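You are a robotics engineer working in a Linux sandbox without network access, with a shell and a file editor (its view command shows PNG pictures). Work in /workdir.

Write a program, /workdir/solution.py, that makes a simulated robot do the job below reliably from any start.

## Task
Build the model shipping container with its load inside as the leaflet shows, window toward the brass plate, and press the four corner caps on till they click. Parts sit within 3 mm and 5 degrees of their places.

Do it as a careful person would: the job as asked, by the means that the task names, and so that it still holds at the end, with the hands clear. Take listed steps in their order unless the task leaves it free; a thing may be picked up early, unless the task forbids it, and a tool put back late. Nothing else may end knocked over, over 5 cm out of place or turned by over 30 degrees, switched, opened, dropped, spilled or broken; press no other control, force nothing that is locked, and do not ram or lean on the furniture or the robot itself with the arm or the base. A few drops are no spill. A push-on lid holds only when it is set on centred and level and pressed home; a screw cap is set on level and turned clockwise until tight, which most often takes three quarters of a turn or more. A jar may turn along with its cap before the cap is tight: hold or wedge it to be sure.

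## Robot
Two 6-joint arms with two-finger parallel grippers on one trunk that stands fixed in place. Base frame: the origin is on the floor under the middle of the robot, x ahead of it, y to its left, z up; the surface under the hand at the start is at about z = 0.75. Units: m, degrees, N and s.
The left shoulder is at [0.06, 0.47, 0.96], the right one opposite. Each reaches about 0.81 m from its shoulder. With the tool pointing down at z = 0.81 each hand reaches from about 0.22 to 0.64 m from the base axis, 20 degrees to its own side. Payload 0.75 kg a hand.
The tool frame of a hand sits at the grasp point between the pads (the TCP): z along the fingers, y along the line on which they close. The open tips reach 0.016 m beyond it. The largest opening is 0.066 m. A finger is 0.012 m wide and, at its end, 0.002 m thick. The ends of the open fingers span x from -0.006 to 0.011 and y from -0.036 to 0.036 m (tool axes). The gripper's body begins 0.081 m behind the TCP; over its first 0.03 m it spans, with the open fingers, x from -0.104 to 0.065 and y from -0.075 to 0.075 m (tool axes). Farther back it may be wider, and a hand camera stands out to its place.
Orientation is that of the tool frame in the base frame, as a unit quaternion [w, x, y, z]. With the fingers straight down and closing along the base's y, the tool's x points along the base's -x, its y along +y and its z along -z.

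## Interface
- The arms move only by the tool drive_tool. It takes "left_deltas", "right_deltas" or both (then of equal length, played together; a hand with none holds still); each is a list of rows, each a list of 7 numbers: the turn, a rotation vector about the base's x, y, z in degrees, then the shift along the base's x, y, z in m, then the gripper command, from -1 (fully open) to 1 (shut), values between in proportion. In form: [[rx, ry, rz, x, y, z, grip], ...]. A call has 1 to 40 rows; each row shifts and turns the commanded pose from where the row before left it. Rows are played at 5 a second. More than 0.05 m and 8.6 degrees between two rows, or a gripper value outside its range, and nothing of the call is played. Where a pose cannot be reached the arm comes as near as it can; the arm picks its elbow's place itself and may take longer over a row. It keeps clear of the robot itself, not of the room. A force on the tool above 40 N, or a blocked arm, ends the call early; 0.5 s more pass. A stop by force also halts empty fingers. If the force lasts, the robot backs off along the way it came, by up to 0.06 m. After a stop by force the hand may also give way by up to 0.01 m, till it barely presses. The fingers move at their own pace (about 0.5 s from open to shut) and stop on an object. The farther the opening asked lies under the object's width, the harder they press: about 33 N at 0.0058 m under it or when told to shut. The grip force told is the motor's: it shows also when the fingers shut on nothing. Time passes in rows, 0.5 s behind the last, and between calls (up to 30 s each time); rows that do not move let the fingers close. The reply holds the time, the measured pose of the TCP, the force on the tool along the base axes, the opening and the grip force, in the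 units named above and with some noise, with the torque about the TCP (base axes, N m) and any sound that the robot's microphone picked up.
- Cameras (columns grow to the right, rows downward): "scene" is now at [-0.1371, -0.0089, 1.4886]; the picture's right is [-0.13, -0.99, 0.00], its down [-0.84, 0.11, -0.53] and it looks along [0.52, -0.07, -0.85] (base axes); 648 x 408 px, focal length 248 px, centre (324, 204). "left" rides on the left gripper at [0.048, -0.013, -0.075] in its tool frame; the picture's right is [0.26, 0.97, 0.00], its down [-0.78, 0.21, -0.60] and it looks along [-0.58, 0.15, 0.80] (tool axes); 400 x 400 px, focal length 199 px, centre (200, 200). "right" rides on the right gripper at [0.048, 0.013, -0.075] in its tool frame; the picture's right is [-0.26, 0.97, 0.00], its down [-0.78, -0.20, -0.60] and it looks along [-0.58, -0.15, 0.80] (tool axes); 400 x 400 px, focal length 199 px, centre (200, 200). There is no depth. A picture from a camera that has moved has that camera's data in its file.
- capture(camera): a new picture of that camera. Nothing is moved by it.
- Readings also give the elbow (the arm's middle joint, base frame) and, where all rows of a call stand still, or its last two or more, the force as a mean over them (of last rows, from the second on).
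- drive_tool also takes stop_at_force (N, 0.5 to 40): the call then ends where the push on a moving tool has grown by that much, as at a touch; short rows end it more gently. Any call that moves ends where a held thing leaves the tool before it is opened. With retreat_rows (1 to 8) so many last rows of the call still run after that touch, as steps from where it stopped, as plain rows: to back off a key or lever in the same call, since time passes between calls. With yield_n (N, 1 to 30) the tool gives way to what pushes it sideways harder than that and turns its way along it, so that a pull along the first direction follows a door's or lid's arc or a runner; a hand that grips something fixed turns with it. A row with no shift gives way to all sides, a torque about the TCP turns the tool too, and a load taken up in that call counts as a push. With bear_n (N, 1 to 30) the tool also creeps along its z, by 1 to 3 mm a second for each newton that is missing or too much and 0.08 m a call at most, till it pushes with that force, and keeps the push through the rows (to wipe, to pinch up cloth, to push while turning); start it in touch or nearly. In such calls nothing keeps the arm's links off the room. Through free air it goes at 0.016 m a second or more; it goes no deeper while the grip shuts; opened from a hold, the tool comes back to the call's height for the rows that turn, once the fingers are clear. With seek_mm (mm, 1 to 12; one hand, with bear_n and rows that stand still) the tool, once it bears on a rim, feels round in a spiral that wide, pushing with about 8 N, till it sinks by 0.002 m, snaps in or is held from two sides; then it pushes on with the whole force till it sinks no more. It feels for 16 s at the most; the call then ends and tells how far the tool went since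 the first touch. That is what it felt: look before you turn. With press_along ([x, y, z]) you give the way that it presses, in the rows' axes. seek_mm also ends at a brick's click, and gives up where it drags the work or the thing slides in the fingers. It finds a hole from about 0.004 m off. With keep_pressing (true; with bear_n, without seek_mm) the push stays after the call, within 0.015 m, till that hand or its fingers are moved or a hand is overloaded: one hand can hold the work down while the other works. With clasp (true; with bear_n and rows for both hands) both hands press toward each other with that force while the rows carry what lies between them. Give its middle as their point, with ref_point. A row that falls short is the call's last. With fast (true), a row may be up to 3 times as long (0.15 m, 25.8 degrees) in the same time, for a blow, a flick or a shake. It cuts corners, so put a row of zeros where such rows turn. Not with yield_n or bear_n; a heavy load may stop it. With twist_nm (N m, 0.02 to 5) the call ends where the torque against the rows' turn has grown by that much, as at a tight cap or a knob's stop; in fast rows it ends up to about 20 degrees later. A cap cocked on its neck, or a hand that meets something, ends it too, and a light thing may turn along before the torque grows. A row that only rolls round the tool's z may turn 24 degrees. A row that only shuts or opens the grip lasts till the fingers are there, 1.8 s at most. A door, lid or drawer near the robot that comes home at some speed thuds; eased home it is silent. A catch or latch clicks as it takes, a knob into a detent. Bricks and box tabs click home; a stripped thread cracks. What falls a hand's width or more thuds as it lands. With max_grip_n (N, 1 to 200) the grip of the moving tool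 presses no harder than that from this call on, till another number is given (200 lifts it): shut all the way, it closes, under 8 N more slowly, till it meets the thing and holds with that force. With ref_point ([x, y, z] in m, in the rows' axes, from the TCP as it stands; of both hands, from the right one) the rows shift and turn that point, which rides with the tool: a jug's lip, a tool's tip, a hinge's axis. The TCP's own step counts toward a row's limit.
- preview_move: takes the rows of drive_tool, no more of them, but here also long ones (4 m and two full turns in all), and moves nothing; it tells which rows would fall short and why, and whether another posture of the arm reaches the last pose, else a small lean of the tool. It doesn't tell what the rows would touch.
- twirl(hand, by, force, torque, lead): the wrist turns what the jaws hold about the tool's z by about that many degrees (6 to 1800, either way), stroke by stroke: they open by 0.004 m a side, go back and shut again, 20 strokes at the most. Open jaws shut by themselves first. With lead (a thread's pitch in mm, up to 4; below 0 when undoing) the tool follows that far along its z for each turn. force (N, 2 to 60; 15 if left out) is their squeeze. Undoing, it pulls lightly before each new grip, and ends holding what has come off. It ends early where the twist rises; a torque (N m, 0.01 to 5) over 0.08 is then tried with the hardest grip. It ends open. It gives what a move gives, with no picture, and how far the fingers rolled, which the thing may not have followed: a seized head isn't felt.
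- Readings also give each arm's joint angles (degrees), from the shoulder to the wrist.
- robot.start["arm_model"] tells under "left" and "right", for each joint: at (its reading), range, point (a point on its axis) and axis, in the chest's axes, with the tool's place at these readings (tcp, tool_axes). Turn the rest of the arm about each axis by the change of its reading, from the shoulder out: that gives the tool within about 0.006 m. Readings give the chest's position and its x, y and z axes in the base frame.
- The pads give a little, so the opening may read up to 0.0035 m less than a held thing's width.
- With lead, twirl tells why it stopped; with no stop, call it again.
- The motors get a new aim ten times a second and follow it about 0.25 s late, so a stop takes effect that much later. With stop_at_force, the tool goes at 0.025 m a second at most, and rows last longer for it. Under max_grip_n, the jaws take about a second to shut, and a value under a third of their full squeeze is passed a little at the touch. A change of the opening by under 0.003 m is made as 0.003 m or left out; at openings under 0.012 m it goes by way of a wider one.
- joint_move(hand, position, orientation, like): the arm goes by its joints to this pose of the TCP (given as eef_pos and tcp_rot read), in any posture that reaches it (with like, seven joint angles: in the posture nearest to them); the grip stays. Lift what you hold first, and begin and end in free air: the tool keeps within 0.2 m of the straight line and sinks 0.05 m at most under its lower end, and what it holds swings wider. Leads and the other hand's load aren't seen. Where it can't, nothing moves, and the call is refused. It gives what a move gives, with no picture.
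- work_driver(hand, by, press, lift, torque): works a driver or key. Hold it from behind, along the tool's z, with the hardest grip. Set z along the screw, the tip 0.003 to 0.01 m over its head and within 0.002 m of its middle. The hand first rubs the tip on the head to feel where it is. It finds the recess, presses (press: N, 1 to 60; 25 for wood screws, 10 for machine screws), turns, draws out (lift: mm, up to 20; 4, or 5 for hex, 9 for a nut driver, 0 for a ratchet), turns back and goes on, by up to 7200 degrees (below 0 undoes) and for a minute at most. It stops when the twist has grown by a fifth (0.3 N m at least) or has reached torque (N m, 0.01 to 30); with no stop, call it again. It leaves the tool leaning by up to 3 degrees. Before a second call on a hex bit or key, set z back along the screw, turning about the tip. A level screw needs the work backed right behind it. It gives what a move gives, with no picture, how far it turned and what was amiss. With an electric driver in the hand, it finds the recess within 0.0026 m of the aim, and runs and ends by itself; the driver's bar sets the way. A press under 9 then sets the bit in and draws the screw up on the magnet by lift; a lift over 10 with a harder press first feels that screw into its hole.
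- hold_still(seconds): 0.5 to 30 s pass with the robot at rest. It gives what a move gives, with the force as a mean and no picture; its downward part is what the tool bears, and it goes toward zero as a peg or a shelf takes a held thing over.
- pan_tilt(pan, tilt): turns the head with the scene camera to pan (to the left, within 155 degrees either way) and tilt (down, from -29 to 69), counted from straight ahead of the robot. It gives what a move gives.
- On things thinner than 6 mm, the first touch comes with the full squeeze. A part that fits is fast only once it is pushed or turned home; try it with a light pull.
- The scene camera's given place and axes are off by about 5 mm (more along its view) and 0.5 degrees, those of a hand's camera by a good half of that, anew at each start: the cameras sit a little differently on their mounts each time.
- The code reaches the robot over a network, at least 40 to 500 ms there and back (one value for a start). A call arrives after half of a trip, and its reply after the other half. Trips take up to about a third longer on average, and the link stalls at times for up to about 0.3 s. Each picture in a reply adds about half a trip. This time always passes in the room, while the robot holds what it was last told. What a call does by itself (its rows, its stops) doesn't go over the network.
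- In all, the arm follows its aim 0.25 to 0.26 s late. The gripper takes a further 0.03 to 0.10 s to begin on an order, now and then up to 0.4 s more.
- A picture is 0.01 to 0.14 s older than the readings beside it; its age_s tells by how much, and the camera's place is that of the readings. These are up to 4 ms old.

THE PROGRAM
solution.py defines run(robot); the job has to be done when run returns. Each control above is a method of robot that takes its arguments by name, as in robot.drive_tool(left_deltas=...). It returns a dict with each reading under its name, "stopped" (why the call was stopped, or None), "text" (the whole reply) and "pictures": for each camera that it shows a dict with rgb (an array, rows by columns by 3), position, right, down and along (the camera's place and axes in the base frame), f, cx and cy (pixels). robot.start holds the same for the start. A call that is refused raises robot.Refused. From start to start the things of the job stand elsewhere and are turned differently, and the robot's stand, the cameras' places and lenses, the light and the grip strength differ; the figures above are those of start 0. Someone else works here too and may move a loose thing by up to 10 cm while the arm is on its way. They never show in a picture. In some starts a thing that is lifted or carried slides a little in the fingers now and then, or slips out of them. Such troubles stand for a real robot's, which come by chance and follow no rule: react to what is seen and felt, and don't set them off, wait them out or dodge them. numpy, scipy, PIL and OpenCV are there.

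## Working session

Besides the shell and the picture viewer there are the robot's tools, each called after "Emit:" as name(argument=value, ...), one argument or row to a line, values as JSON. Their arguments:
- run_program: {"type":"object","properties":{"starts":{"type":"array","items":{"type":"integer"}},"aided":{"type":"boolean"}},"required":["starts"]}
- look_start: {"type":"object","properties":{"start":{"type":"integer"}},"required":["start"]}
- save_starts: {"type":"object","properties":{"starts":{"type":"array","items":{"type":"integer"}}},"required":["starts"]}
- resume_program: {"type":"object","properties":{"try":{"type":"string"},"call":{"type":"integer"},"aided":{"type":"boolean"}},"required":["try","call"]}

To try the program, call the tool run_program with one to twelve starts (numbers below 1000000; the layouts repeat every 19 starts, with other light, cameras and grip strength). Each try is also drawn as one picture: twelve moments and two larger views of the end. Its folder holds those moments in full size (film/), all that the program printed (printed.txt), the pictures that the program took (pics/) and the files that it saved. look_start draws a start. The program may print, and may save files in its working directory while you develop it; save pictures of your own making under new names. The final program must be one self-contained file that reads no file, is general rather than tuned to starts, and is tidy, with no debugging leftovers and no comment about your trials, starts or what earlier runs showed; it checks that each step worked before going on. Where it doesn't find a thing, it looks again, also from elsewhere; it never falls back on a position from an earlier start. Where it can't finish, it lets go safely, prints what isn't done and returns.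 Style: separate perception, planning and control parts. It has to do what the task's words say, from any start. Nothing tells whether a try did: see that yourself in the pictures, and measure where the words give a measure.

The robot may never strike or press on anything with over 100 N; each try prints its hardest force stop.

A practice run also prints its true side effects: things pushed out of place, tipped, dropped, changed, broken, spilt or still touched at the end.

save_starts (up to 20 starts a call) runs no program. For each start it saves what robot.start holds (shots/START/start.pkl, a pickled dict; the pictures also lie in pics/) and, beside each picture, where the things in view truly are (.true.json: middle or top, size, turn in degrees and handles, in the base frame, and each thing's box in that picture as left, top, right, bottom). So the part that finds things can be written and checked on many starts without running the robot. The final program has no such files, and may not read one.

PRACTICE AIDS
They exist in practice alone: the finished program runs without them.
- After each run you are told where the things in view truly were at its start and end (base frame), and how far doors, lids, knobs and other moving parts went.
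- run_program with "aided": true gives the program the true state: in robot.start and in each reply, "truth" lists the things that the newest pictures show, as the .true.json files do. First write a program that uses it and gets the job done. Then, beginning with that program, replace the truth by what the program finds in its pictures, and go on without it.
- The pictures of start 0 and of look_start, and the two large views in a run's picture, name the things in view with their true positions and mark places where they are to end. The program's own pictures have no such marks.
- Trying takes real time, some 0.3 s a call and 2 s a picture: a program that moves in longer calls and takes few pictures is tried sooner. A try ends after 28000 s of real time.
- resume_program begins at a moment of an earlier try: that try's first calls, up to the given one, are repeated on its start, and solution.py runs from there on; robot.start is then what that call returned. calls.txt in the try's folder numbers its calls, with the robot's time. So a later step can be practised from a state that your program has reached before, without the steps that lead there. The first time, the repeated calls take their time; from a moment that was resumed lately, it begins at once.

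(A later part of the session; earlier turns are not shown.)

```bash
cd /workdir; cat src/78_slide.py src/80_move.py
```

```text
# ======================================================================================
# Planning: the leaflet, and where the plinth has to stand for it
# ======================================================================================

class Seat(Station):
    """A station on the plinth for one part, in millimetres and degrees.

    guides: the seats whose parts make the recess or the slots for it.
    """

    def __init__(self, plinth, kind, x, y, z, depth, play=(0.9, 0.9), yaw=0, guides=()):
        super().__init__(flat_pose(x * MM, y * MM, z * MM, yaw * DEG), kind.turns, depth * MM, np.array(play) * MM)
        self.plinth, self.kind, self.guides, self.part = plinth, kind, guides, None

    @property
    def place(self):
        """Where the part has to go, given where its guides have come to stand."""
        place, guides = self.local, [guide for guide in self.guides if guide.part]
        if len(guides) == len(self.guides) == 1:
            below = guides[0].part.local
            place = flat_pose(*below[:2, 3], place[2, 3], yaw_of(below))
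        elif len(guides) == 2:
            first, second = (apply(guide.part.local, Z * POST.height + 7 * MM * np.round(
                unit((self.local - guide.local)[:3, 3]) * 0.7)) for guide in guides)
            along = (second - first) * np.sign((second - first) @ place[:3, 0])
            place = flat_pose(*(first + second)[:2] / 2, place[2, 3], np.arctan2(along[1], along[0]))
        return self.plinth.pose @ place

    def meets(self, part):
        """Whether the part is of this seat's kind, and stands in it or at its mouth."""
        offset = part.middle - apply(self.place, part.shape.middle)
        return (part.kind is self.kind and tilt_of(part.pose) < 25 * DEG and norm(offset[:2]) < 10 * MM
                and -5 * MM < offset[2] < self.depth + 5 * MM)

    def takes(self, part):
        """Whether the part sits here, well within what the task allows."""
        error = twist_between(self.plinth.pose @ self.local, part.pose)
        turned = norm(error[:3] if self.kind.folds else error[:2])
        rise = apply(inverse(self.plinth.pose @ self.local) @ part.pose, part.shape.corners) - part.shape.corners
        note("seat", self.kind.name, error / spread(1, 1, 1, 1), rise[:, 2].max() / MM)
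        return turned < 4.2 * DEG and norm(error[3:]) < 2.7 * MM and rise[:, 2].max() < 2.7 * MM


def leaflet(plinth):
    """The steps of the leaflet. The plinth's x runs toward the door, and its -y toward the brass plate."""
    seat = functools.partial(Seat, plinth)
    pallets = [seat(PALLET, x, 0, 17.7, 5) for x in (-64, 0, 64)]
    load = [seat(kind, x, 0, 28.7, 5, guides=[pallet])
            for kind, x, pallet in zip((BIN, MARBLE, DRUM), (-64, 0, 64), pallets)]
    posts = [seat(POST, x, y, 22.7, 99) for x, y in RODS]

    def wall(kind, first, second):
        x, y = np.mean([RODS[first], RODS[second]], 0)
        return seat(kind, x, y, 22.7, 85, (1.1, 0.7), 90 if x else 0, [posts[first], posts[second]])

    return [pallets, load, [seat(BIN, -64, 0, 57.7, 4, guides=load[:1])], posts,
            [wall(SHORT_WALL, 0, 1), wall(LONG_WALL, 1, 3)], [wall(WINDOW, 0, 2), wall(DOOR, 2, 3)],
            [seat(ROOF, 0, 0, 107.7, 14)], [seat(CAP, x, y, 111.7, 10) for x, y in RODS]]


def state_of(plinth):
    return np.array([[*plinth.pose[:2, 3], yaw_of(plinth.pose)]])


def effort(side, seat, states):
    """Roughly what it costs that arm to reach over the seat, for each (x, y, yaw) of the plinth."""
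    count, leans = seat.kind.folds or 8, np.arange(0, 43, 7) * DEG
    turns = np.exp(1j * (states[:, 2:] + yaw_of(seat.local) + np.arange(count) * 2 * np.pi / count))
    shoulder = Chain(side).shoulder
    spots = (states[:, :2] - shoulder[:2]) @ (1, 1j) + np.exp(1j * states[:, 2]) * (seat.local[:2, 3] @ (1, 1j))
    flat = np.abs(spots[:, None, None] + 0.21 * turns[..., None] * np.sin(leans)).min(1)
    height = TABLE + seat.local[2, 3] + seat.lift + seat.kind.grip_height + 0.21 * np.cos(leans) - shoulder[2]
    stretch = np.maximum(np.hypot(flat, height) - 0.565, 0) / 0.025
    return np.minimum((0.5 * (leans / (25 * DEG)) ** 2 + 1.2 * stretch ** 2 + 9 * (stretch > 1.1)).min(1), 12)


def side_of(thing):
    return 1 if thing.middle[1] > -0.03 else -1


def pair_up(parts, seats):
    """Which of the parts of one kind should go to which seat, so that each arm has least to stretch."""
    costs = [[effort(side_of(part), seat, state_of(seat.plinth))[0] for seat in seats] for part in parts]
    return [(parts[row], seats[column]) for row, column in zip(*linear_sum_assignment(costs))]


def next_aim(kind, play, misses, doubt):
    """The twist from a station's mouth that is likeliest to fit, given those that did not and the filter's doubt."""
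    if not misses:
        return np.zeros(6)
    half = kind.shape.high[:2] * bool(kind.folds)
    guesses = RANDOM.standard_t(3, (1500, 6)) * (0, 0, 0.25 * MM / max(half[0], 25 * MM), 0.6 * MM, 0.6 * MM, 0)
    guesses[:, 3:5] += RANDOM.multivariate_normal((0, 0), doubt[3:5, 3:5], len(guesses), check_valid="ignore")

    def fit(aims):
        gaps = np.abs(aims[:, None] - guesses)
        return (gaps[..., 3:5] + gaps[..., 2:3] * half[::-1] < play).all(-1)

    aims = guesses[:300] * (1, 1, 0.5, 1, 1, 1)
    return aims[(fit(aims) @ np.prod(1 - 0.85 * fit(np.array(misses)), 0)).argmax()]


class Slider:
    """Plans pulls on the rods that bring the plinth to where both arms can work on it."""

    GYRATION = 0.15
    CELL = 4 * MM
    CORNER = np.array([0.1, -0.5])

    def __init__(self, belief, plinth, seats):
        self.belief, self.plinth = belief, plinth
        self.seats = [seat for seat in seats if not seat.part]
        self.loose = [thing for thing in belief.things if thing.parent is None and thing is not plinth]
        cells = np.mgrid[:175, :250].reshape(2, -1).T * self.CELL + self.CORNER
        points = np.c_[cells, np.full(len(cells), TABLE + 8 * MM)]
        room = belief.table_room(points) + 16 * MM
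        for body in self.loose + belief.fixtures:
            room = np.minimum(room, body.solid.distance(apply(inverse(body.pose), points)))
        self.room = room.reshape(175, 250)
        rim = PLINTH.shape.marks[PLINTH.shape.marks[:, 0, 2] < MM, 0]
        self.outline = rim[np.r_[::8, np.argsort(-norm(rim, 1))[:8]], :2] @ (1, 1j)

    def clearance(self, states):
        points = (states[:, :2] - self.CORNER) @ (1, 1j) + np.exp(1j * states[:, 2]) * self.outline[:, None]
        cells = np.int32(np.array([points.real, points.imag]) / self.CELL + 0.5)
        return self.room[cells[0].clip(0, 174), cells[1].clip(0, 249)].min(0)

    def cost(self, states):
        """The effort of all that is left to build, each part being set by the arm on whose side it lies."""
        total = 0
        for kind in PARTS:
            seats = [seat for seat in self.seats if seat.kind is kind]
            if seats:
                left, right = (np.array([effort(side, seat, states) for seat in seats]) for side in (1, -1))
                relay = 12 if kind in WALLS else Planner.RELAY
                left, right = np.minimum(left, right + relay), np.minimum(right, left + relay)
                count = sum(side_of(thing) > 0 for thing in self.loose if thing.kind is kind)
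                total = total + right.sum(0) + np.sort(left - right, 0)[:count].sum(0)
        return total

    @classmethod
    def dragged(cls, states, rods, shifts):
        """The states after short pulls on a rod; rods and shifts are complex numbers."""
        arms = np.exp(1j * states[:, 2]) * rods
        yaws = states[:, 2] + (arms.conj() * shifts).imag / (cls.GYRATION ** 2 + np.abs(arms) ** 2)
        middles = states[:, :2] @ (1, 1j) + arms + shifts - np.exp(1j * yaws) * rods
        return np.c_[middles.real, middles.imag, yaws]

    def plan(self):
        """First pulls (rod, shift) of the best ways found, the best first; none if the plinth stands well."""
        states = state_of(self.plinth)
        pulls = np.array([(complex(x, y) * MM, length * np.exp(1j * angle)) for x, y in RODS
                          for angle in np.arange(16) * np.pi / 8 for length in (0.025, 0.05, 0.08, 0.12)])
        bar, least = self.cost(states)[0], min(self.clearance(states)[0] - MM, 9 * MM)
        spent, firsts, found = np.zeros(1), None, []
        for _ in range(4):
            before, pull = np.divmod(np.arange(len(states) * len(pulls)), len(pulls))
            states, (rods, shifts) = states[before], pulls[pull].T
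            start = states[:, :2] @ (1, 1j) + np.exp(1j * states[:, 2]) * rods
            good = np.any([np.maximum(np.abs(start - shoulder), np.abs(start + shifts - shoulder)) < 0.62
                           for shoulder in (0.06 + 0.47j, 0.06 - 0.47j)], 0)
            for _ in range(6):
                states = self.dragged(states, rods, shifts / 6)
                good[good] = self.clearance(states[good]) > least
            spent = spent[before] + 0.8 + 6 * np.abs(shifts)
            firsts = pull if firsts is None else firsts[before]
            order = np.flatnonzero(good)[np.argsort(spent[good], kind="stable")]
            order = order[np.unique(np.round(states[order] / (0.012, 0.015, 5 * DEG)), axis=0, return_index=True)[1]]
            if not len(order):
                break
            totals = self.cost(states[order]) + spent[order]
            found += [(total, first) for total, first in zip(totals, firsts[order]) if total < bar - 0.3]
            kept = order[np.argsort(totals)[:40]]
            states, spent, firsts = states[kept], spent[kept], firsts[kept]
        note("slide", bar, sorted(found)[:1])
        return [pulls[first] for first in dict.fromkeys(first for _, first in sorted(found))][:10]

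    def course(self, rod, shift):
        """The poses of a rod's foot during a pull on it."""
        states, count = [state_of(self.plinth)], int(abs(shift) / (4 * MM))
        for _ in range(count):
            states.append(self.dragged(states[-1], rod, shift / count))
        return [flat_pose(x, y, self.plinth.pose[2, 3], yaw) @ pose((rod.real, rod.imag, 0))
                for x, y, yaw in np.vstack(states)]

    def choose(self, planner):
        """The touch, the rod and its course for the best pull that a hand can make, or None."""
        grips = [Grip(pose(Z * ROD.grip_height), ROD.width, lean * DEG, 0) for lean in range(-35, 36, 7)]
        for rod, shift in self.plan():
            course, options = self.course(rod, shift), []
            for hand, turn_about in itertools.product(self.belief.hands.values(), ROD.turns):
                first, touches = planner.rate(hand, grips, Station(course[0], turn_about[None], 70 * MM), [])
                costs = first + [grip.cost for grip in grips]
                for place in course[len(course) // 2], course[-1]:
                    station = Station(place, turn_about[None], 70 * MM)
                    costs = costs + planner.rate(hand, grips, station, [self.plinth])[0] / 2
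                options += zip(costs, touches)
            cost, touch = min(options, key=lambda option: option[0])
            if np.isfinite(cost):
                return touch, rod, course
        return None


# ======================================================================================
# Control: the link to the robot, and moving one arm
# ======================================================================================

class Link:
    """Calls the robot and hands its readings on to the belief."""

    def __init__(self, robot, belief):
        self.robot, self.belief, self.clicked = robot, belief, False
        self.lenses, self.offsets = dict(robot.start["pictures"]), {name: [] for name in SIDES}
        self.read(robot.start)

    def call(self, control, **arguments):
        try:
            reply = getattr(self.robot, control)(**arguments)
        except self.robot.Refused as refusal:
            raise Trouble(f"{control} was refused ({refusal})") from None
        self.clicked |= any(sound in reply["text"] for sound in ("click", "snap"))
        if "left_eef_pos" in reply:
            self.read(reply)
        return reply

    def read(self, reply):
        for name, hand in self.belief.hands.items():
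            matrix = Rotation.from_quat(np.roll(reply[f"{name}_tcp_rot"], -1)).as_matrix()
            joints = np.delete(reply[f"{name}_joint angles"], 2) * DEG
            joints = hand.parent.chain.fit(joints, pose(reply[f"{name}_eef_pos"], matrix))
            self.belief.read(hand, joints, reply[f"{name}_gripper_width"])

    def capture(self, name):
        """A picture. A hand camera's place tells whether the arm has crept since its last reading."""
        data = self.lenses[name] = self.call("capture", camera=name)["pictures"][name]
        if name in SIDES:
            hand, tool = self.belief.hands[name], camera_pose(data) @ inverse(CAMERA_MOUNT[name])
            read = hand.parent.chain.tool(hand.parent.joints)
            self.offsets[name].append(np.r_[twist_between(tool, read)[:3], (read - tool)[:3, 3]])
            offset = np.median(self.offsets[name], 0)
            tool = shifted(tool @ turn(offset[:3]), offset[3:])
            self.belief.read(hand, hand.parent.chain.solve(tool), hand.opening)
        return data


def eased(rows):
    """Shares of a way that takes so many rows at full speed, with a gentle start and end."""
    count = np.arange(int(np.ceil(rows)) + 2) + 0.5
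    speeds = np.minimum(np.minimum(count, count[::-1]) / 2, 1)
    return np.cumsum(speeds) / speeds.sum()


class Arm:
    """Moves one arm. A joint stays off its command by a lag that depends on which way it turns.

    LAGS holds these for both ways, and SAGS what gravity adds to them for each metre of lever.
    """

    LAGS = np.array([[-0.15, -0.27, 0.03, -0.14, -0.13, -0.18], [0.12, 0, 0.73, 0.2, 0.3, 0.13]]) * DEG
    SAGS = np.array([[0, 1.36, 0, 2.9, 1.3, 0], [0, 4.1, 0, 2.9, 1.3, 0]]) * DEG
    SCATTER = np.array([0.08, 0.14, 0.17, 0.11, 0.15, 0.13]) * DEG
    STIFFNESS = np.array([58, 260, 240, 80, 90, 9])
    CHOICES = np.array(list(itertools.product((0, 1), repeat=6))[1:])

    def __init__(self, link, space, hand):
        self.link, self.space, self.hand, self.chain = link, space, hand, hand.parent.chain
        self.learnt, self.aim, self.sent, self.grip = np.zeros((2, 6)), None, None, -1.0
        self.home = self.chain.solve(pose((0.36, 0.5 * self.chain.side, 1.05), DOWN))

    @property
    def joints(self):
        return self.hand.parent.joints

    def band(self, joints):
        """The command under which the joints rest at these angles, and by how much it can vary."""
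        tool, points, axes = self.chain.forward(joints)
        levers = np.cross(np.repeat([points[3], tool[:3, 3]], 3, 0) - points, axes)[:, 2]
        forward, backward = self.LAGS + self.SAGS * levers + self.learnt
        return joints - (backward + forward) / 2, (backward - forward) / 2

    def jump(self, joints):
        """Goes by the robot's own joint move, after which the command is known exactly."""
        self.aim = self.band(joints)[0]
        self.sent = self.chain.tool(self.aim)
        self.link.call("joint_move", hand=self.hand.name, position=self.sent[:3, 3].tolist(),
                       orientation=np.roll(Rotation.from_matrix(self.sent[:3, :3]).as_quat(), 1).tolist(),
                       like=np.insert(self.aim / DEG, 2, 0).tolist())

    def rows_to(self, start, end):
        """Rows are taken in rounded numbers, so each makes up for what the last one left."""
        tool = self.chain.tool(end)
        turned, shift = (rot_vector(tool @ inverse(self.sent)) / DEG).round(2), (tool - self.sent)[:3, 3].round(4)
        if norm(turned) < 8.4 and norm(shift) < 0.049:
            self.sent = pose(self.sent[:3, 3] + shift, rot(turned * DEG) @ self.sent[:3, :3])
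            return [np.r_[turned, shift, self.grip].tolist()]
        return self.rows_to(start, (start + end) / 2) + self.rows_to((start + end) / 2, end)

    def command(self, aims, **options):
        """Plays commanded joint angles, one to a row."""
        rows = [row for start, end in zip([self.aim, *aims], aims) for row in self.rows_to(start, end)]
        self.aim = aims[-1]
        for first in range(0, len(rows), 40):
            options[f"{self.hand.name}_deltas"] = rows[first:first + 40]
            stop = self.link.call("drive_tool", **options)["stopped"]
            if stop:
                with contextlib.suppress(Trouble):
                    self.jump(self.joints)
                raise Trouble(f"the {self.hand.name} arm was stopped ({stop})")

    def bend(self, force):
        """How far the commands must lead the joints for the tool to exert that force."""
        return force @ self.chain.jacobian(self.joints)[3:] / self.STIFFNESS

    def follow(self, path, force=None, relax=True):
        """Takes the joints along a path. Give a force (or zeros) wherever the tool may touch something."""
        steps = np.diff([self.joints, *path], axis=0)
        ways = np.clip(steps / (0.004 * DEG), -1, 1) * (np.abs(steps).sum(0) > 0.02 * DEG)
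        rests, halves = np.swapaxes([self.band(joints) for joints in (self.joints, *path)], 0, 1)
        leads = ways * halves[1:] + (0 if force is None else self.bend(force))
        aims = rests[1:] + leads
        self.command([rests[0] + 0.7 * leads[0], *aims, aims[-1], aims[-1]] + [rests[-1]] * relax)
        if force is None:
            way = ways[-1] * (np.abs(steps[-3:].sum(0)) > 0.08 * DEG)
            error = np.clip(self.joints - path[-1], -0.4 * DEG, 0.4 * DEG)
            self.learnt = 0.97 * self.learnt + (0.12 * np.abs(way) + 0.06 * np.array([way, -way])) * error

    def relax(self):
        self.command([self.band(self.joints)[0]] * 2)

    def travel(self, goal):
        """Goes to these joint angles, around whatever is in the way."""
        path = [self.joints]
        for stop in self.space.route(self.hand, goal):
            tools = [self.chain.tool(joints) for joints in np.linspace(path[-1], stop, 5)]
            twists = np.array([twist_between(first, second) for first, second in zip(tools, tools[1:])])
            rows = 4 * max(norm(twists[:, :3], 1).max() / (7.5 * DEG), norm(twists[:, 3:], 1).max() / (40 * MM))
            if rows > 0.02:
                path += list(path[-1] + eased(rows)[:, None] * (stop - path[-1]))
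        if len(path) > 1:
            self.follow(np.array(path[1:]))

    def park(self):
        if norm(self.joints - self.home) > 8 * DEG:
            self.travel(self.home)

    def line(self, tool, stride):
        start = self.hand.pose
        twist = twist_between(start, tool)
        shares = eased(max(norm(twist[3:]) / stride, norm(twist[:3]) / (4 * DEG)))
        path = self.hand.joints_for(np.array([nudge(start, twist * share) for share in shares]))
        if not np.isfinite(strain(path, 6 * DEG)).all():
            raise Trouble(f"the {self.hand.name} arm does not reach")
        return path

    def straight(self, tool, stride=12 * MM, force=None):
        self.follow(self.line(tool, stride), force)

    def rise(self, shift):
        """Moves clear of what the tool may touch, as far along the shift as the arm reaches."""
        tools = np.array([shifted(self.hand.pose, shift * share) for share in np.linspace(1, 0, 9)])
        self.straight(tools[np.isfinite(strain(self.hand.joints_for(tools), 6 * DEG)).argmax()], 8 * MM, np.zeros(3))

    def trim(self, goal, local, tolerances, force=None):
        """One small move of a frame that rides on the tool, by those joints whose scatter is worth it."""
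        now = self.hand.pose @ local
        error = twist_between(now, goal) / tolerances
        rows = adjoint(inverse(shifted(now, -self.hand.pose[:3, 3]))) @ self.chain.jacobian(self.joints)
        rows = rows / tolerances[:, None] * self.CHOICES[:, None]
        across = rows.transpose(0, 2, 1)
        steps = np.linalg.solve(across @ rows + np.eye(6) / (3 * DEG) ** 2, (across @ error)[..., None])
        costs = ((error - (rows @ steps)[..., 0]) ** 2).sum(1) + ((rows * self.SCATTER) ** 2).sum((1, 2))
        self.follow(self.joints + steps[costs.argmin()].T, force)

    def settle(self, goal, local, tolerances, tries):
        """Brings a frame that rides on the tool within the tolerances of the goal, if so many moves do it."""
        for _ in range(tries):
            error = np.abs(twist_between(self.hand.pose @ local, goal))
            if (error < tolerances).all():
                break
            if norm(error[3:]) > 5 * MM or norm(error[:3]) > 2.5 * DEG:
                self.straight(goal @ inverse(local), 8 * MM)
            else:
                self.trim(goal, local, tolerances)
        note("settled", _, twist_between(goal, self.hand.pose @ local) / spread(1, 1, 1, 1))

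    def swung(self, joints, local, drop):
        """The joints after the shoulder alone, which adds no scatter sideways, has lowered a frame on the tool."""
        point = (self.hand.pose_at(joints) @ local)[:3, 3]
        rate = np.cross(self.chain.forward(joints)[2][1], point - self.chain.shoulder)[2]
        return joints - np.eye(6)[1] * drop / rate

    def swing(self, local, drop, force=None):
        self.follow(np.linspace(self.joints, self.swung(self.joints, local, drop), 4)[1:], force)

    def drag(self, tools):
        """Follows the tool poses against a drag, which it learns on the way."""
        force = 6 * unit((tools[-1] - tools[0])[:3, 3])
        for part in np.array_split(self.hand.joints_for(np.array(tools[1:] + tools[-1:] * 4)), len(tools) // 4 + 1):
            self.follow(part, force, relax=False)
            rows = self.chain.jacobian(self.joints)[3:] / np.sqrt(self.STIFFNESS)
            behind = (self.chain.tool(part[-1]) - self.chain.tool(self.joints))[:3, 3]
            force = force + 0.6 * np.linalg.solve(rows @ rows.T, behind)
            note("drag", behind / MM, force)
            if norm(force) > 26:
                break
        self.relax()

    def open(self, width):
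        if abs(self.hand.opening - width) > 1.5 * MM or self.grip == 1:
            self.grip = max(1 - 2 * float(width) / WIDEST, -1.0)
            self.command([self.aim] * 2)

    def shut(self, squeeze=200):
        self.grip = 1.0
        self.command([self.aim] * (3 if squeeze > 30 else 8), max_grip_n=squeeze)

    def holds(self, width):
        return self.grip == 1 and max(width - 4.5 * MM, width / 2) < self.hand.opening < width + 2 * MM
```

```bash
cd /workdir; cat src/85_scout.py
```

```text
# ======================================================================================
# Control: looking
# ======================================================================================

class Scout:
    """Moves the cameras to where they tell most, and keeps track of the things."""

    PATCH = np.mgrid[-0.06:0.07:0.03, -0.06:0.07:0.03, 0:0.05:0.04].reshape(3, -1).T

    def __init__(self, link, space, arms):
        self.link, self.space, self.arms, self.belief = link, space, arms, space.belief
        self.sight = Sight(self.belief)
        self.finder, self.viewer, self.plinth, self.brass = Finder(self.sight), Viewer(space), None, 0
        self.head_angles, self.strictness = [(0, 55), (-12, 50), (12, 50)], 1.0

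    def hand_for(self, point):
        return self.belief.hands["left" if point[1] > -0.03 else "right"]

    def snap(self, hand):
        return self.sight.picture(self.link.capture(hand.name), hand)

    def go_and_look(self, hand, target, points, distances, **wishes):
        """Takes a hand to the best place to see the points from."""
        sample = Picture(self.link.lenses[hand.name], hand.camera, hand)
        self.arms[hand].travel(self.viewer.choose(sample, target, points, distances, **wishes))

    def clear(self, hand):
        """Parks a hand, unless it holds something. The other one goes first if it hangs over it."""
        other = self.belief.other(hand)
        offset = (other.pose - hand.pose)[:3, 3]
        if not self.belief.held(hand):
            if offset[2] > 0 and norm(offset) < 0.3 and not self.belief.held(other):
                with contextlib.suppress(Trouble):
                    self.arms[other].park()
            self.arms[hand].park()

    def view(self, hand, target, points, distances, **wishes):
        """A picture from the best place to see the points from, by the other hand if that one is not free."""
        hand = self.belief.other(hand) if self.belief.held(hand) else hand
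        self.clear(self.belief.other(hand))
        self.go_and_look(hand, target, points, distances, **wishes)
        return self.snap(hand)

    def overview(self):
        """A picture of the whole table, each from a slightly different angle."""
        for hand in self.arms:
            self.clear(hand)
        pan, tilt = self.head_angles.pop(0)
        self.head_angles.append((pan, tilt))
        self.link.call("pan_tilt", pan=pan, tilt=tilt)
        return self.sight.picture(self.link.capture("scene"))

    def model(self):
        return [self.plinth] + [thing for thing in self.belief.things if thing.parent is self.plinth and thing.sure]

    def view_plinth(self, hand, **wishes):
        """A picture of the whole model, or None. If that is not about where it was, it is searched for."""
        before, points = self.plinth.pose, apply(self.plinth.pose, PLINTH.sketches[60][0][:, 0])
        picture = self.view(hand, apply(before, Z * 30 * MM), points, (0.19, 0.23), high=True, **wishes)
        for look, doubt in (None, 0.02), (None, 0.25), (lambda: picture, 1), (self.overview, 1):
            found = look and min(self.finder.plinth(look()) @ PLINTH.turns, key=lambda place: norm(place - before))
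            saved = self.belief.save()
            if look:
                self.belief.put(self.plinth, None, found, spread(0.03, 0, 0, 0.3))
            self.belief.loosen(self.plinth, doubt * spread(0, 3, 10, 0))
            with self.sight.being_strict():
                fit, count = share_fitting(self.sight.observe(picture, self.model()).values())
            if fit > Sight.CLEAR and count > 150:
                self.brass += self.finder.brass_side(self.plinth, picture)
                return picture
            self.belief.restore(saved)
        return None

    def locate_plinth(self, hand):
        """Measures the model anew, and gives the picture."""
        for roll in 0, 60, -60, 0:
            with contextlib.suppress(Trouble):
                picture = self.view_plinth(hand, near=np.eye(6)[5] * roll * DEG if roll else None)
                if picture:
                    return picture
            hand = self.belief.other(hand)
        raise Trouble("the plinth is not to be made out")

    def calibrate(self, hand):
        """Looks at the plinth with the wrist turned in several ways, which tells the errors of the arm."""
        pictures = []
        for forearm, roll in [(0, 0), (-35, -70), (35, -30), (35, 90), (-35, 40)] * 2:
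            picture = self.view_plinth(hand, earlier=pictures, near=np.array([0, 0, 0, forearm, 0, roll]) * DEG)
            pictures += [picture] if picture else []
            if len(pictures) == 5:
                return pictures
        raise Trouble(f"the {hand.name} camera does not make out the plinth")

    def sweep(self, spots, earlier=()):
        """Pictures of the table around the spots, as far as they can be had."""
        pictures = []
        for spot in spots:
            with contextlib.suppress(Trouble):
                pictures.append(self.view(self.hand_for(spot), spot, spot + self.PATCH, (0.16, 0.2), high=True,
                                          earlier=[*earlier, *pictures]))
                self.sight.observe(pictures[-1])
        return pictures

    def survey(self):
        """Finds the plinth, calibrates both arms on it, and finds the boards and the parts."""
        for arm in self.arms.values():
            arm.jump(arm.home)
        pictures = [self.overview()]
        self.plinth = self.belief.add(PLINTH, self.finder.plinth(pictures[0]), spread(0.03, 1.5, 8, 0.3))
        self.sight.observe(pictures[0])
        centre = self.plinth.middle
        self.space.zones.append(Fixture(LEAFLET, pose((centre[0] - 0.04, centre[1], TABLE))))
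        for name, side in SIDES.items():
            pictures += self.calibrate(self.belief.hands[name])
            steps = np.array([(-7, -9), (7, -9), (7, 0), (7, 8), (-7, 8), (-7, 0)]) * (0.01, 0.01 * side)
            pictures += self.sweep(self.finder.wood_middle(pictures[0], centre, side) + np.c_[steps, [30 * MM] * 6])
        self.face_brass_plate()
        self.find_all(pictures, centre)

    def face_brass_plate(self):
        """Turns the plinth's frame so that the brass plate is on its -y side."""
        for hand, side in itertools.product(self.arms, (-1, 1)):
            if abs(self.brass) < 1.5:
                face = apply(self.plinth.pose, np.array([(x, 67 * side, 6) for x in range(-100, 101, 20)]) * MM)
                with contextlib.suppress(Trouble):
                    picture = self.view(hand, face[5], face, (0.16, 0.2, 0.24), facing=[self.plinth.pose[:3, 1]],
                                        high=True)
                    self.track_plinth(picture)
                    self.brass += self.finder.brass_side(self.plinth, picture)
        note("brass", self.brass)
        if abs(self.brass) < 1.5:
            raise Trouble("the brass plate is nowhere to be seen")
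        if self.brass > 0:
            self.belief.reframe(self.plinth, PLINTH.turns[1])

    def find_all(self, pictures, centre):
        area = Finder.AREA[::3]
        for side in SIDES.values():
            near = (np.abs(area[:, :2] - centre[:2] - (-0.04, 0.3 * side)) < (0.13, 0.14)).all(1)
            self.finder.find(pictures, BOARD, 1, area[near])
        self.finder.outline_table(pictures)
        for kind in PARTS:
            for thing in self.finder.find(pictures, kind, kind.count, self.finder.area()):
                thing.sure = self.convincing(thing) and tilt_of(thing.pose) < 8 * DEG
        for thing in [thing for thing in self.belief.things if thing.kind in PARTS and not self.convincing(thing)]:
            self.refind(thing)
        for kind in PARTS:
            while len(self.belief.all(kind)) < kind.count and self.search(kind):
                pass
        racked = [thing for thing in self.belief.things if thing.kind in WALLS + (POST,) and thing.pose[2, 2] > 0.9]
        self.belief.fixtures += [Fixture(thing.kind.rack, thing.pose) for thing in racked]

    @staticmethod
    def convincing(thing):
        return thing is not None and thing.worth > (1.25 if thing.kind in WALLS else 1.45)

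    def haunts(self, kind, near):
        """Groups of spots to look at for a thing: near the point given, where its colour shows, and everywhere."""
        if near is not None:
            yield np.r_[near[:2], TABLE + 20 * MM] + np.array([(-4, 0, 0), (3, 5, 0), (3, -5, 0)]) * 0.01
        scene = self.overview()
        self.sight.observe(scene)
        yield from self.finder.hints(scene, kind, 3)[:, None] + np.array([(-2, 0, 0), (2, 0, 0)]) * 0.01
        spots = np.mgrid[0.3:0.62:0.14, -0.56:0.6:0.14, 0:1].reshape(3, -1).T + Z * (TABLE + 20 * MM)
        spots = spots[self.belief.table_room(spots) > -30 * MM]
        rows = [spots[spots[:, 1] == y] for y in np.unique(spots[:, 1])]
        yield from sorted(rows, key=lambda row: abs(row[0, 1] - (0 if near is None else near[1])))

    def search(self, kind, near=None, doubtful=None):
        """Looks for one more thing of that kind. If none is convincing, the best of the doubtful ones is taken."""
        earlier = []
        for spots in self.haunts(kind, near):
            pictures = self.sweep(spots)
            found = self.finder.find(pictures + earlier, kind, 1, self.finder.area(spots, 0.14))
            thing, earlier = self.inspect(found[0]) if found else None, pictures
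            if self.convincing(thing):
                return thing
            if thing:
                self.belief.remove(thing)
                doubtful = max(thing, doubtful or thing, key=lambda thing: thing.worth)
        if doubtful:
            return self.inspect(self.belief.add(kind, doubtful.pose, spread(2, 2, 1.5, 1.5)))
        return None

    def inspect(self, thing):
        """Finds a loose part anew from close by. Gives None if it is not about there."""
        kind, middle, pictures = thing.kind, thing.middle, []
        points, distances = apply(thing.pose, kind.sketches[60][0][:, 0]), np.array([0.07, 0.1]) + kind.shape.radius
        for facing in [thing.pose[:3, 2]], None, [X, Y]:
            with contextlib.suppress(Trouble):
                pictures.append(self.view(self.hand_for(middle), middle, points, distances, earlier=pictures,
                                          facing=facing))
                self.sight.observe(pictures[-1], [other for other in self.belief.things if other is not thing])
        self.belief.remove(thing)
        for found in self.finder.find(pictures, kind, 1, self.finder.area(middle[None], 0.11), askew=True):
            found.sure = norm(found.middle - middle) < 50 * MM
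            return found
        return None

    def refind(self, thing):
        """Finds a loose part anew: first from close by, and if it is not there, farther and farther around."""
        found = self.inspect(thing)
        if self.convincing(found):
            return found
        if found:
            self.belief.remove(found)
        return self.search(thing.kind, thing.middle, found)

    def confirm(self, thing, hand):
        """Measures a part that is about to be taken. False if it is not about where it was.

        Less is asked of the fit each time that it has fallen short.
        """
        picture, tipped = self.snap(hand), tilt_of(thing.pose) > 4 * DEG or thing.kind in WALLS
        self.belief.loosen(thing, spread(2 * tipped, 3, 3, 1 * tipped), pose(thing.middle))
        bar = Sight.GOOD + self.strictness * (0.1 if thing.kind in WALLS else 0.28)
        thing.sure = share_fitting([self.sight.observe(picture).get(thing)])[0] > bar
        self.strictness = 1.0 if thing.sure else self.strictness / 2
        if thing.sure and thing.parent is None:
            self.finder.settle(thing, [picture])
        return thing.sure

    def track_plinth(self, picture):
        """Absorbs a picture of the model, which may have been pushed a little, or moved. Gives the traces."""
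        things, saved = [thing for thing in self.belief.things if not isinstance(thing.parent, Hand)], self.belief.save()
        for sigmas in spread(0, 0.1, 0.25, 0), spread(0, 2, 5, 0):
            self.belief.loosen(self.plinth, sigmas)
            traces = self.sight.observe(picture, things)
            fit, count = share_fitting(map(traces.get, self.model()))
            if (Sight.GOOD - fit) * count < 12:
                for thing, trace in traces.items():
                    thing.missed = 0 if trace.fit > Sight.GOOD else thing.missed + (len(trace.points) > 30)
                return traces
            self.belief.restore(saved)
        raise Moved("the model has been moved")

    def watch(self, thing, eyes):
        """Measures the model and a held part, which may have slid in the fingers, by the cameras of those hands."""
        pictures = [self.snap(hand) for hand in eyes]
        for picture in pictures:
            self.track_plinth(picture)
        self.sight.follow(thing, pictures, thing.parent.pose @ pose(PADS))

    def post_lookout(self, thing):
        """Puts the free hand where it sees the lower corners of a held part. Gives the hands that see the part."""
        holder, marks = thing.parent, thing.shape.marks[:, 0]
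        points, facing = apply(shifted(thing.pose, -8 * MM * Z), marks), None
        chosen = points[:, 2] < points[:, 2].min() + 10 * MM
        if thing.kind in WALLS + (ROOF,):
            chosen = (marks[:, 2] < 8 * MM) & (np.abs(marks[:, 0]) > thing.shape.high[0] - 15 * MM)
        else:
            facing = [holder.pose[:3, 1], 0.8 * np.cross(holder.pose[:3, 1], Z)]
        points = points[chosen][::chosen.sum() // 40 + 1] + (facing is not None) * 8 * MM * Z
        try:
            self.go_and_look(self.belief.other(holder), points.mean(0), points, (0.09, 0.13, 0.17, 0.22, 0.28, 0.35),
                             facing=facing)
        except Trouble:
            return [holder]
        return [holder, self.belief.other(holder)]
```

```bash
cd /workdir; cat src/90_fit.py src/95_job.py
```

```text
# ======================================================================================
# Control: taking parts and setting them in
# ======================================================================================

class Fitter:
    """Carries out the moves that the planners chose, and checks each."""

    HOVER = 2.5 * MM
    DIP = 4.5 * MM
    DIPS = 7
    NO_FORCE = np.zeros(3)

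    def __init__(self, scout, planner):
        self.scout, self.planner, self.origin = scout, planner, None
        self.link, self.belief, self.arms = scout.link, scout.belief, scout.arms

    def approach(self, touch, place, height, opening):
        """Brings the open hand that high above a grip."""
        arm, tool = self.arms[touch.hand], touch.tool(place)
        if any(map(self.belief.held, self.arms)):
            raise Trouble("a hand is not free")
        self.scout.clear(self.belief.other(touch.hand))
        arm.open(min(opening, touch.hand.opening + 1 * MM))
        arm.travel(touch.hand.joints_for(shifted(tool, way_up(tool) * height)))
        arm.open(opening)

    def grasp(self, touch, place, kind):
        """Goes down around what stands at that place and shuts the fingers on it."""
        arm, tool = self.arms[touch.hand], touch.tool(place)
        up = way_up(tool)
        arm.open(touch.opening)
        height = (touch.hand.pose - tool)[:3, 3] @ up
        arm.settle(shifted(tool, up * height), np.eye(4), spread(2, 2, 2, 4), 2)
        try:
            arm.straight(shifted(tool, up * 4 * MM))
            if (touch.hand.pose - tool)[:3, 3] @ up > 9 * MM:
                raise Trouble(f"the fingers do not pass the {kind.name}")
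            arm.settle(tool @ pose(PADS), pose(PADS), spread(1.2, 1.2, 1, 1.1), 3)
            arm.shut(kind.squeeze)
            note("shut", touch.hand.opening / MM)
            if not arm.holds(touch.grip.width):
                raise Trouble(f"the fingers missed the {kind.name}")
        except Trouble:
            self.withdraw(touch.hand, touch.opening, height)
            raise

    def withdraw(self, hand, opening, height):
        self.arms[hand].open(opening)
        self.arms[hand].rise(way_up(hand.pose) * height)

    def pull(self, touch, rod, course):
        """Slides the plinth by one of its rods."""
        hand, plinth, foot = touch.hand, self.scout.plinth, pose((rod.real, rod.imag, 0))
        self.approach(touch, course[0], touch.station.lift, touch.opening)
        self.scout.track_plinth(self.scout.snap(hand))
        self.grasp(touch, plinth.pose @ foot, ROD)
        start = hand.pose
        try:
            self.arms[hand].drag([touch.tool(place) @ inverse(touch.tool(course[0])) @ start for place in course])
        finally:
            shift = (hand.pose - start)[:3, 3] * (1, 1, 0)
            nearest = min(course, key=lambda place: norm((place - course[0])[:3, 3] - shift))
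            place = pose(course[0][:3, 3] + shift, nearest[:3, :3])
            self.belief.put(plinth, None, place @ inverse(foot), spread(0.03, 0.1, 0.1, 0.3))
            self.belief.loosen(plinth, spread(0, 7, 3, 0), place)
            self.withdraw(hand, touch.opening, touch.station.lift)

    def take(self, thing, touch, leave):
        """Picks a part up. False if it is not where it was, so that the grip has to be planned anew."""
        hand, before = touch.hand, thing.pose
        self.approach(touch, before, Planner.CLEAR, WIDEST if thing.kind in WALLS else touch.opening)
        if not self.scout.confirm(thing, hand):
            return False
        change = twist_between(touch.tool(before), touch.tool(thing.pose))
        if norm(change[3:]) > 5 * MM or norm(change[:3]) > 7 * DEG:
            return False
        thing.sure, self.origin = False, Station(thing.pose, thing.kind.turns, touch.station.depth)
        self.grasp(touch, thing.pose, thing.kind)
        self.attach(thing, touch, leave)
        self.link.clicked = False
        self.arms[hand].rise(Z * touch.station.lift)
        return True

    def attach(self, thing, touch, leave):
        """The fingers have centred and squared the part. Its frame is turned to that of where it is to go."""
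        hand, grip = touch.hand, touch.grip
        held = inverse(hand.pose) @ thing.pose @ touch.turn @ grip.frame
        held = pose(held[:3, 3] * (1, 0, 1), turn_onto(held[:3, 1], Y) @ held[:3, :3])
        self.belief.put(thing, hand, hand.pose @ held @ inverse(leave.turn @ grip.frame), np.zeros(6))
        self.belief.loosen(thing, 1.5 * CREEP, hand.pose @ pose(PADS))
        thing.width = grip.width

    def holds(self, thing):
        return isinstance(thing.parent, Hand) and self.arms[thing.parent].holds(thing.width)

    def check_hold(self, thing):
        if not self.holds(thing):
            raise Trouble(f"the {thing.kind.name} has slipped out")

    @staticmethod
    def height(thing, station):
        return (thing.pose - station.place)[2, 3]

    def deliver(self, thing, station, opening):
        """Sets a held part down, at a second go if need be. Gives the hands that are there to see it."""
        try:
            return self.set_down(thing, station, opening)
        except Trouble as trouble:
            if not self.holds(thing):
                raise
            print(f"Trying again, as {trouble}.")
            self.arms[thing.parent].park()
            self.scout.locate_plinth(thing.parent)
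            return self.set_down(thing, station, opening)

    def set_down(self, thing, station, opening):
        """Carries a held part to a station, sets it in and lets go."""
        hand, arm = thing.parent, self.arms[thing.parent]
        eyes = self.line_up(thing, station)
        try:
            if station.depth:
                self.engage(thing, station, eyes)
            if station.depth > 20 * MM:
                eyes = [hand]
                with contextlib.suppress(Trouble):
                    self.scout.clear(self.belief.other(hand))
            if thing.kind is CAP and isinstance(station, Seat):
                self.press(thing, station)
            else:
                self.lower(thing, station)
        except Trouble:
            arm.rise(Z * (station.lift - self.height(thing, station)))
            raise
        self.let_go(thing, station, opening)
        return eyes

    def let_go(self, thing, station, opening):
        """Opens the fingers. The part drops the rest of the way, and one that is askew tips level."""
        hand, height, seated = thing.parent, self.height(thing, station), isinstance(station, Seat)
        self.arms[hand].open(opening)
        place, sigmas = shifted(thing.pose, -Z * height), spread(1.2, 1.5, 0.8, 0.8 + max(height / MM - 2, 0))
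        thing.sure = not seated and np.abs(station.place[2, :3]).max() > 0.999
        if not seated and not thing.sure:
            floor = ground(self.belief, thing.middle[None], thing)[0]
            place = shifted(thing.kind.resting(levelled(place)), np.r_[thing.middle[:2], floor])
        self.belief.put(thing, station.plinth if seated else None, place, sigmas)
        self.withdraw(hand, opening, Planner.CLEAR)

    def line_up(self, thing, station):
        """Carries a held part to above a station and measures it there. Gives the hands that see it."""
        hand = thing.parent
        for _ in range(3):
            self.check_hold(thing)
            turn_about = self.planner.best_turn(thing, station)
            if turn_about is None:
                break
            self.belief.reframe(thing, inverse(turn_about))
            self.scout.clear(self.belief.other(hand))
            self.arms[hand].travel(hand.joints_for(shifted(station.place, Z * station.lift) @ inverse(thing.local)))
            self.check_hold(thing)
            eyes = self.scout.post_lookout(thing)
            self.scout.watch(thing, eyes)
            error = twist_between(thing.pose, shifted(station.place, Z * station.lift))
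            note("lined up", thing.kind.name, len(eyes), error / spread(1, 1, 1, 1))
            if norm(error[:3]) < 5 * DEG and norm(error[3:]) < 10 * MM:
                return eyes
        raise Trouble(f"the {thing.kind.name} sits badly in the fingers")

    def hover(self, thing, mouth):
        """The pose just above the mouth from which a swing of the shoulder brings the part into it."""
        hand = thing.parent
        above = np.clip((thing.pose - mouth)[2, 3], self.HOVER - 0.5 * MM, self.HOVER + 0.5 * MM)
        joints = self.arms[hand].swung(hand.joints_for(mouth @ inverse(thing.local)), thing.local, -above)
        return hand.pose_at(joints) @ thing.local

    def aim_at(self, thing, station, aim, eyes):
        """Holds a part just above a station's mouth, but for the twist given as the aim."""
        half = thing.shape.high[:2]
        tolerances = np.r_[np.minimum(0.9 * MM / half[::-1], 1 * DEG), min(0.3 * station.play[1] / half[0], 1 * DEG),
                           0.45 * station.play, 1 * MM]
        for look in range(3):
            goal = self.hover(thing, nudge(station.mouth, aim))
            error = twist_between(thing.pose, goal)
            if look and (np.abs(error) < 1.3 * tolerances).all():
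                break
            if look and norm(error[:3]) > 6 * DEG:
                raise Trouble(f"the {thing.kind.name} has slid in the fingers")
            self.arms[thing.parent].settle(goal, thing.local, tolerances, 6)
            self.check_hold(thing)
            if look < 2:
                self.scout.watch(thing, eyes)

    def engage(self, thing, station, eyes):
        """Brings a held part into the mouth of a station: aim, dip, and after a miss aim anew."""
        hand, misses = thing.parent, []
        for _ in range(self.DIPS):
            doubt = self.belief.doubt(thing, self.scout.plinth)
            self.aim_at(thing, station, next_aim(thing.kind, station.play, misses, doubt), eyes)
            if self.dips_in(thing, station.mouth):
                return
            misses.append(twist_between(station.mouth, thing.pose))
            note("miss", thing.kind.name, len(misses))
            self.arms[hand].swing(thing.local, misses[-1][5] - self.HOVER - 1.5 * MM)
            self.belief.loosen(thing, CREEP, hand.pose @ pose(PADS))
        raise Trouble(f"the {thing.kind.name} does not go in")

    def dips_in(self, thing, mouth):
        """Whether a held part sinks into the mouth below it, at a light push or else a firmer one."""
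        for depth in self.DIP, 1.5 * self.DIP:
            self.arms[thing.parent].swing(thing.local, (thing.pose - mouth)[2, 3] + depth, self.NO_FORCE)
            note("dip", thing.kind.name, twist_between(mouth, thing.pose) / spread(1, 1, 1, 1))
            if (thing.pose - mouth)[2, 3] < -2.2 * MM:
                return True
        return False

    def lower(self, thing, station):
        """Goes down till the part rests, with more force where it binds. If it is well in, it may yet fall home."""
        arm, force = self.arms[thing.parent], 0
        while force <= 12:
            before = self.height(thing, station)
            goal = before - 35 * MM if before > 40 * MM else -1.5 * MM
            arm.straight(shifted(station.place, Z * goal) @ inverse(thing.local), 6 * MM, -Z * force)
            note("lower", thing.kind.name, force, twist_between(station.place, thing.pose) / spread(1, 1, 1, 1))
            self.check_hold(thing)
            height = self.height(thing, station)
            if height < 1 * MM or (force and before - 0.4 * MM < height < 2.2 * MM) or not station.depth:
                return
            if height > goal + (5 * MM if goal > 0 else 0):
                force += 4
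        if height > max(3 * MM, station.depth / 2):
            raise Trouble(f"the {thing.kind.name} is stuck")

    def press(self, cap, seat):
        """Pushes a held cap down its rod, harder and harder, till it clicks."""
        for force in 0, 6, 11, 16, 21, 26:
            goal = max(self.height(cap, seat) - (2 if force else 8) * MM, -2 * MM)
            self.arms[cap.parent].straight(shifted(seat.place, Z * goal) @ inverse(cap.local), 4 * MM, -Z * force)
            note("press", force, twist_between(seat.place, cap.pose) / spread(1, 1, 1, 1), self.link.clicked)
            if self.link.clicked:
                return
            self.check_hold(cap)
            if self.height(cap, seat) < -3 * MM:
                break
        raise Trouble("the cap does not click")

    def verify(self, thing, seat, eyes):
        """Looks whether a part sits in its seat: first by the cameras of those hands, then from elsewhere."""
        traces = [self.scout.track_plinth(self.scout.snap(hand)).get(thing) for hand in eyes]
        if share_fitting(traces)[0] < Sight.CLEAR or not seat.takes(thing):
            self.belief.loosen(thing, spread(3, 3, 2, 2))
            points, pictures, traces = apply(thing.pose, thing.kind.sketches[60][0][:, 0]), [], []
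            for _ in range(2):
                pictures.append(self.scout.view(self.scout.hand_for(thing.middle), thing.middle, points,
                                                (0.09, 0.13, 0.18), earlier=pictures))
                traces.append(self.scout.track_plinth(pictures[-1]).get(thing))
            if share_fitting(traces)[0] < Sight.GOOD or not seat.takes(thing):
                raise Trouble(f"the {thing.kind.name} does not sit right")
        self.accept(thing, seat)

    def accept(self, thing, seat):
        """Makes a part one of the model."""
        if thing.parent is None:
            self.belief.put(thing, seat.plinth, thing.pose, spread(0.5, 0.5, 0.5, 0.5))
        seat.part, thing.sure, thing.missed, self.link.clicked = thing, True, 0, False
        self.belief.pin(thing, pose(np.r_[thing.pose[:2, 3], seat.place[2, 3]], rot(Z * yaw_of(thing.pose))),
                        spread(0.3, 1000, 1000, 0.3), seat.plinth)

    def put_away(self, thing):
        """Puts a held part down on a free spot; a wall goes back into its rack if it can."""
        stations = itertools.chain([self.origin] * (thing.kind in WALLS), self.planner.anywhere(thing))
        within_reach = (station for station in stations if self.planner.best_turn(thing, station) is not None)
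        for station in itertools.islice(within_reach, 4):
            with contextlib.suppress(Trouble):
                self.deliver(thing, station, min(thing.width + 8 * MM, WIDEST))
            if not self.holds(thing):
                return

    def free_hands(self):
        """Puts down what the hands still hold. Gives the kind and the last place of each part that they lost."""
        lost = []
        for hand in self.arms:
            thing = self.belief.held(hand)
            if thing and self.holds(thing):
                self.put_away(thing)
            if thing and thing.parent is hand and not self.holds(thing):
                lost.append((thing.kind, thing.middle))
                self.belief.remove(thing)
                with contextlib.suppress(Trouble):
                    self.withdraw(hand, min(thing.width + 6 * MM, WIDEST), Planner.CLEAR)
        return lost


# ======================================================================================
# The job
# ======================================================================================

class Job:
    """Works through the leaflet."""

    ROUNDS, TROUBLES = 20, 6

    def __init__(self, robot):
        self.belief = Belief()
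        self.link, space = Link(robot, self.belief), Space(self.belief)
        self.arms = {hand: Arm(self.link, space, hand) for hand in self.belief.hands.values()}
        self.scout, self.planner = Scout(self.link, space, self.arms), Planner(space)
        self.fitter, self.steps, self.stand = Fitter(self.scout, self.planner), [], np.zeros(3)

    @property
    def seats(self):
        return [seat for step in self.steps for seat in step]

    def open_seats(self, kind=None):
        return [seat for seat in self.seats if not seat.part and kind in (None, seat.kind)]

    def spare_parts(self, kind):
        return [thing for thing in self.belief.all(kind) if all(thing is not seat.part for seat in self.seats)]

    def draw_plinth_near(self):
        """Slides the plinth to where both arms reach all of it, unless it still stands there."""
        if norm(self.scout.plinth.middle - self.stand) < 20 * MM:
            return
        for _ in range(8):
            pull = Slider(self.belief, self.scout.plinth, self.open_seats()).choose(self.planner)
            if pull is None:
                break
            try:
                self.fitter.pull(*pull)
            except Trouble as trouble:
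                print(f"While sliding the plinth, {trouble}.")
            self.scout.locate_plinth(pull[0].hand)
        self.stand = self.scout.plinth.middle

    def choose_part(self, seat):
        """The part for a seat: one that lies on the plinth and is in the way, or else the handiest."""
        parts, back = self.spare_parts(seat.kind), inverse(seat.plinth.pose)
        there = [part for part in parts if (np.abs(apply(back, part.middle)) < PLINTH.shape.high)[:2].all()]
        paired = [part for part, other in pair_up(parts, self.open_seats(seat.kind)) if other is seat]
        return (there + paired + parts)[0]

    def advance(self, thing, seat, variety):
        """Moves a part to its seat, or a stage nearer to it, unless it has fallen into one."""
        depth = 20 * MM if thing.kind in WALLS else 0
        for near in [near for near in self.scout.finder.seats if not near.part and near.meets(thing)]:
            self.belief.reframe(thing, min(thing.kind.turns, key=lambda step: norm(thing.pose @ step - near.place)))
            seat, depth = near, max((near.mouth - thing.pose)[2, 3], 0)
            if self.link.clicked if thing.kind is CAP else near.takes(thing):
                self.fitter.accept(thing, near)
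                return
        take, leave = self.planner.plan(thing, Station(thing.pose, thing.kind.turns, depth), seat, variety)
        note("move", thing.kind.name, take.hand.name, thing.middle, tilt_of(thing.pose) / DEG, leave.station is seat)
        if self.fitter.take(thing, take, leave):
            eyes = self.fitter.deliver(thing, leave.station, leave.opening)
            if leave.station is seat and thing.kind is CAP:
                self.belief.put(thing, seat.plinth, seat.place, spread(1, 1, 0.5, 0.5))
                self.fitter.accept(thing, seat)
            elif leave.station is seat:
                self.fitter.verify(thing, seat, eyes)

    def recover(self, seat):
        """After trouble: frees the hands, measures the model anew, and looks for what was lost."""
        lost = self.fitter.free_hands()
        with contextlib.suppress(Trouble):
            self.scout.locate_plinth(self.scout.hand_for(seat.place[:3, 3]))
        for kind, spot in lost:
            with contextlib.suppress(Trouble):
                self.scout.search(kind, spot)

    def fill(self, seat):
        """Tries to bring a part into a seat, each time a little differently."""
        troubles = 0
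        for _ in range(self.ROUNDS):
            try:
                self.draw_plinth_near()
                if not self.spare_parts(seat.kind) and not self.scout.search(seat.kind):
                    print(f"A {seat.kind.name} is nowhere to be seen.")
                    return
                thing = self.choose_part(seat)
                if thing.sure:
                    self.advance(thing, seat, 0.7 * troubles)
                else:
                    self.scout.refind(thing)
            except Trouble as trouble:
                print(f"Trouble: {trouble}.")
                troubles += 1
                self.recover(seat)
            if seat.part or troubles == self.TROUBLES:
                return

    def review(self):
        """Looks again at parts of the model that the latest pictures did not bear out."""
        for seat in self.seats:
            if seat.part and seat.kind is not CAP and seat.part.missed > 2:
                thing, seat.part = seat.part, None
                thing.sure = False
                try:
                    self.fitter.verify(thing, seat, [])
                except Trouble as trouble:
                    print(f"Trouble: {trouble}.")

    def prepare(self):
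        self.scout.survey()
        self.steps = leaflet(self.scout.plinth)

    def build(self):
        """Fills the seats in their order, as far as the steps before them are done."""
        failed = []
        for _ in range(2 * len(self.seats)):
            self.scout.finder.seats = next((step for step in self.steps if not all(seat.part for seat in step)), [])
            seat = next((seat for seat in self.scout.finder.seats if not seat.part and seat not in failed), None)
            if seat is None:
                return
            self.fill(seat)
            failed += [] if seat.part else [seat]
            self.review()

    def finish(self):
        """Takes the hands clear and tells what is not done."""
        self.fitter.free_hands()
        for hand in self.arms:
            with contextlib.suppress(Trouble):
                self.scout.clear(hand)
        left = [seat.kind.name for seat in self.open_seats()] if self.steps else ["everything"]
        print("Not done: " + ", ".join(left) + "." if left else "The container is built.")


def run(robot):
    job = Job(robot)
    try:
        job.prepare()
        job.build()
    except Trouble as trouble:
        print(f"Giving up: {trouble}.")
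    job.finish()
```

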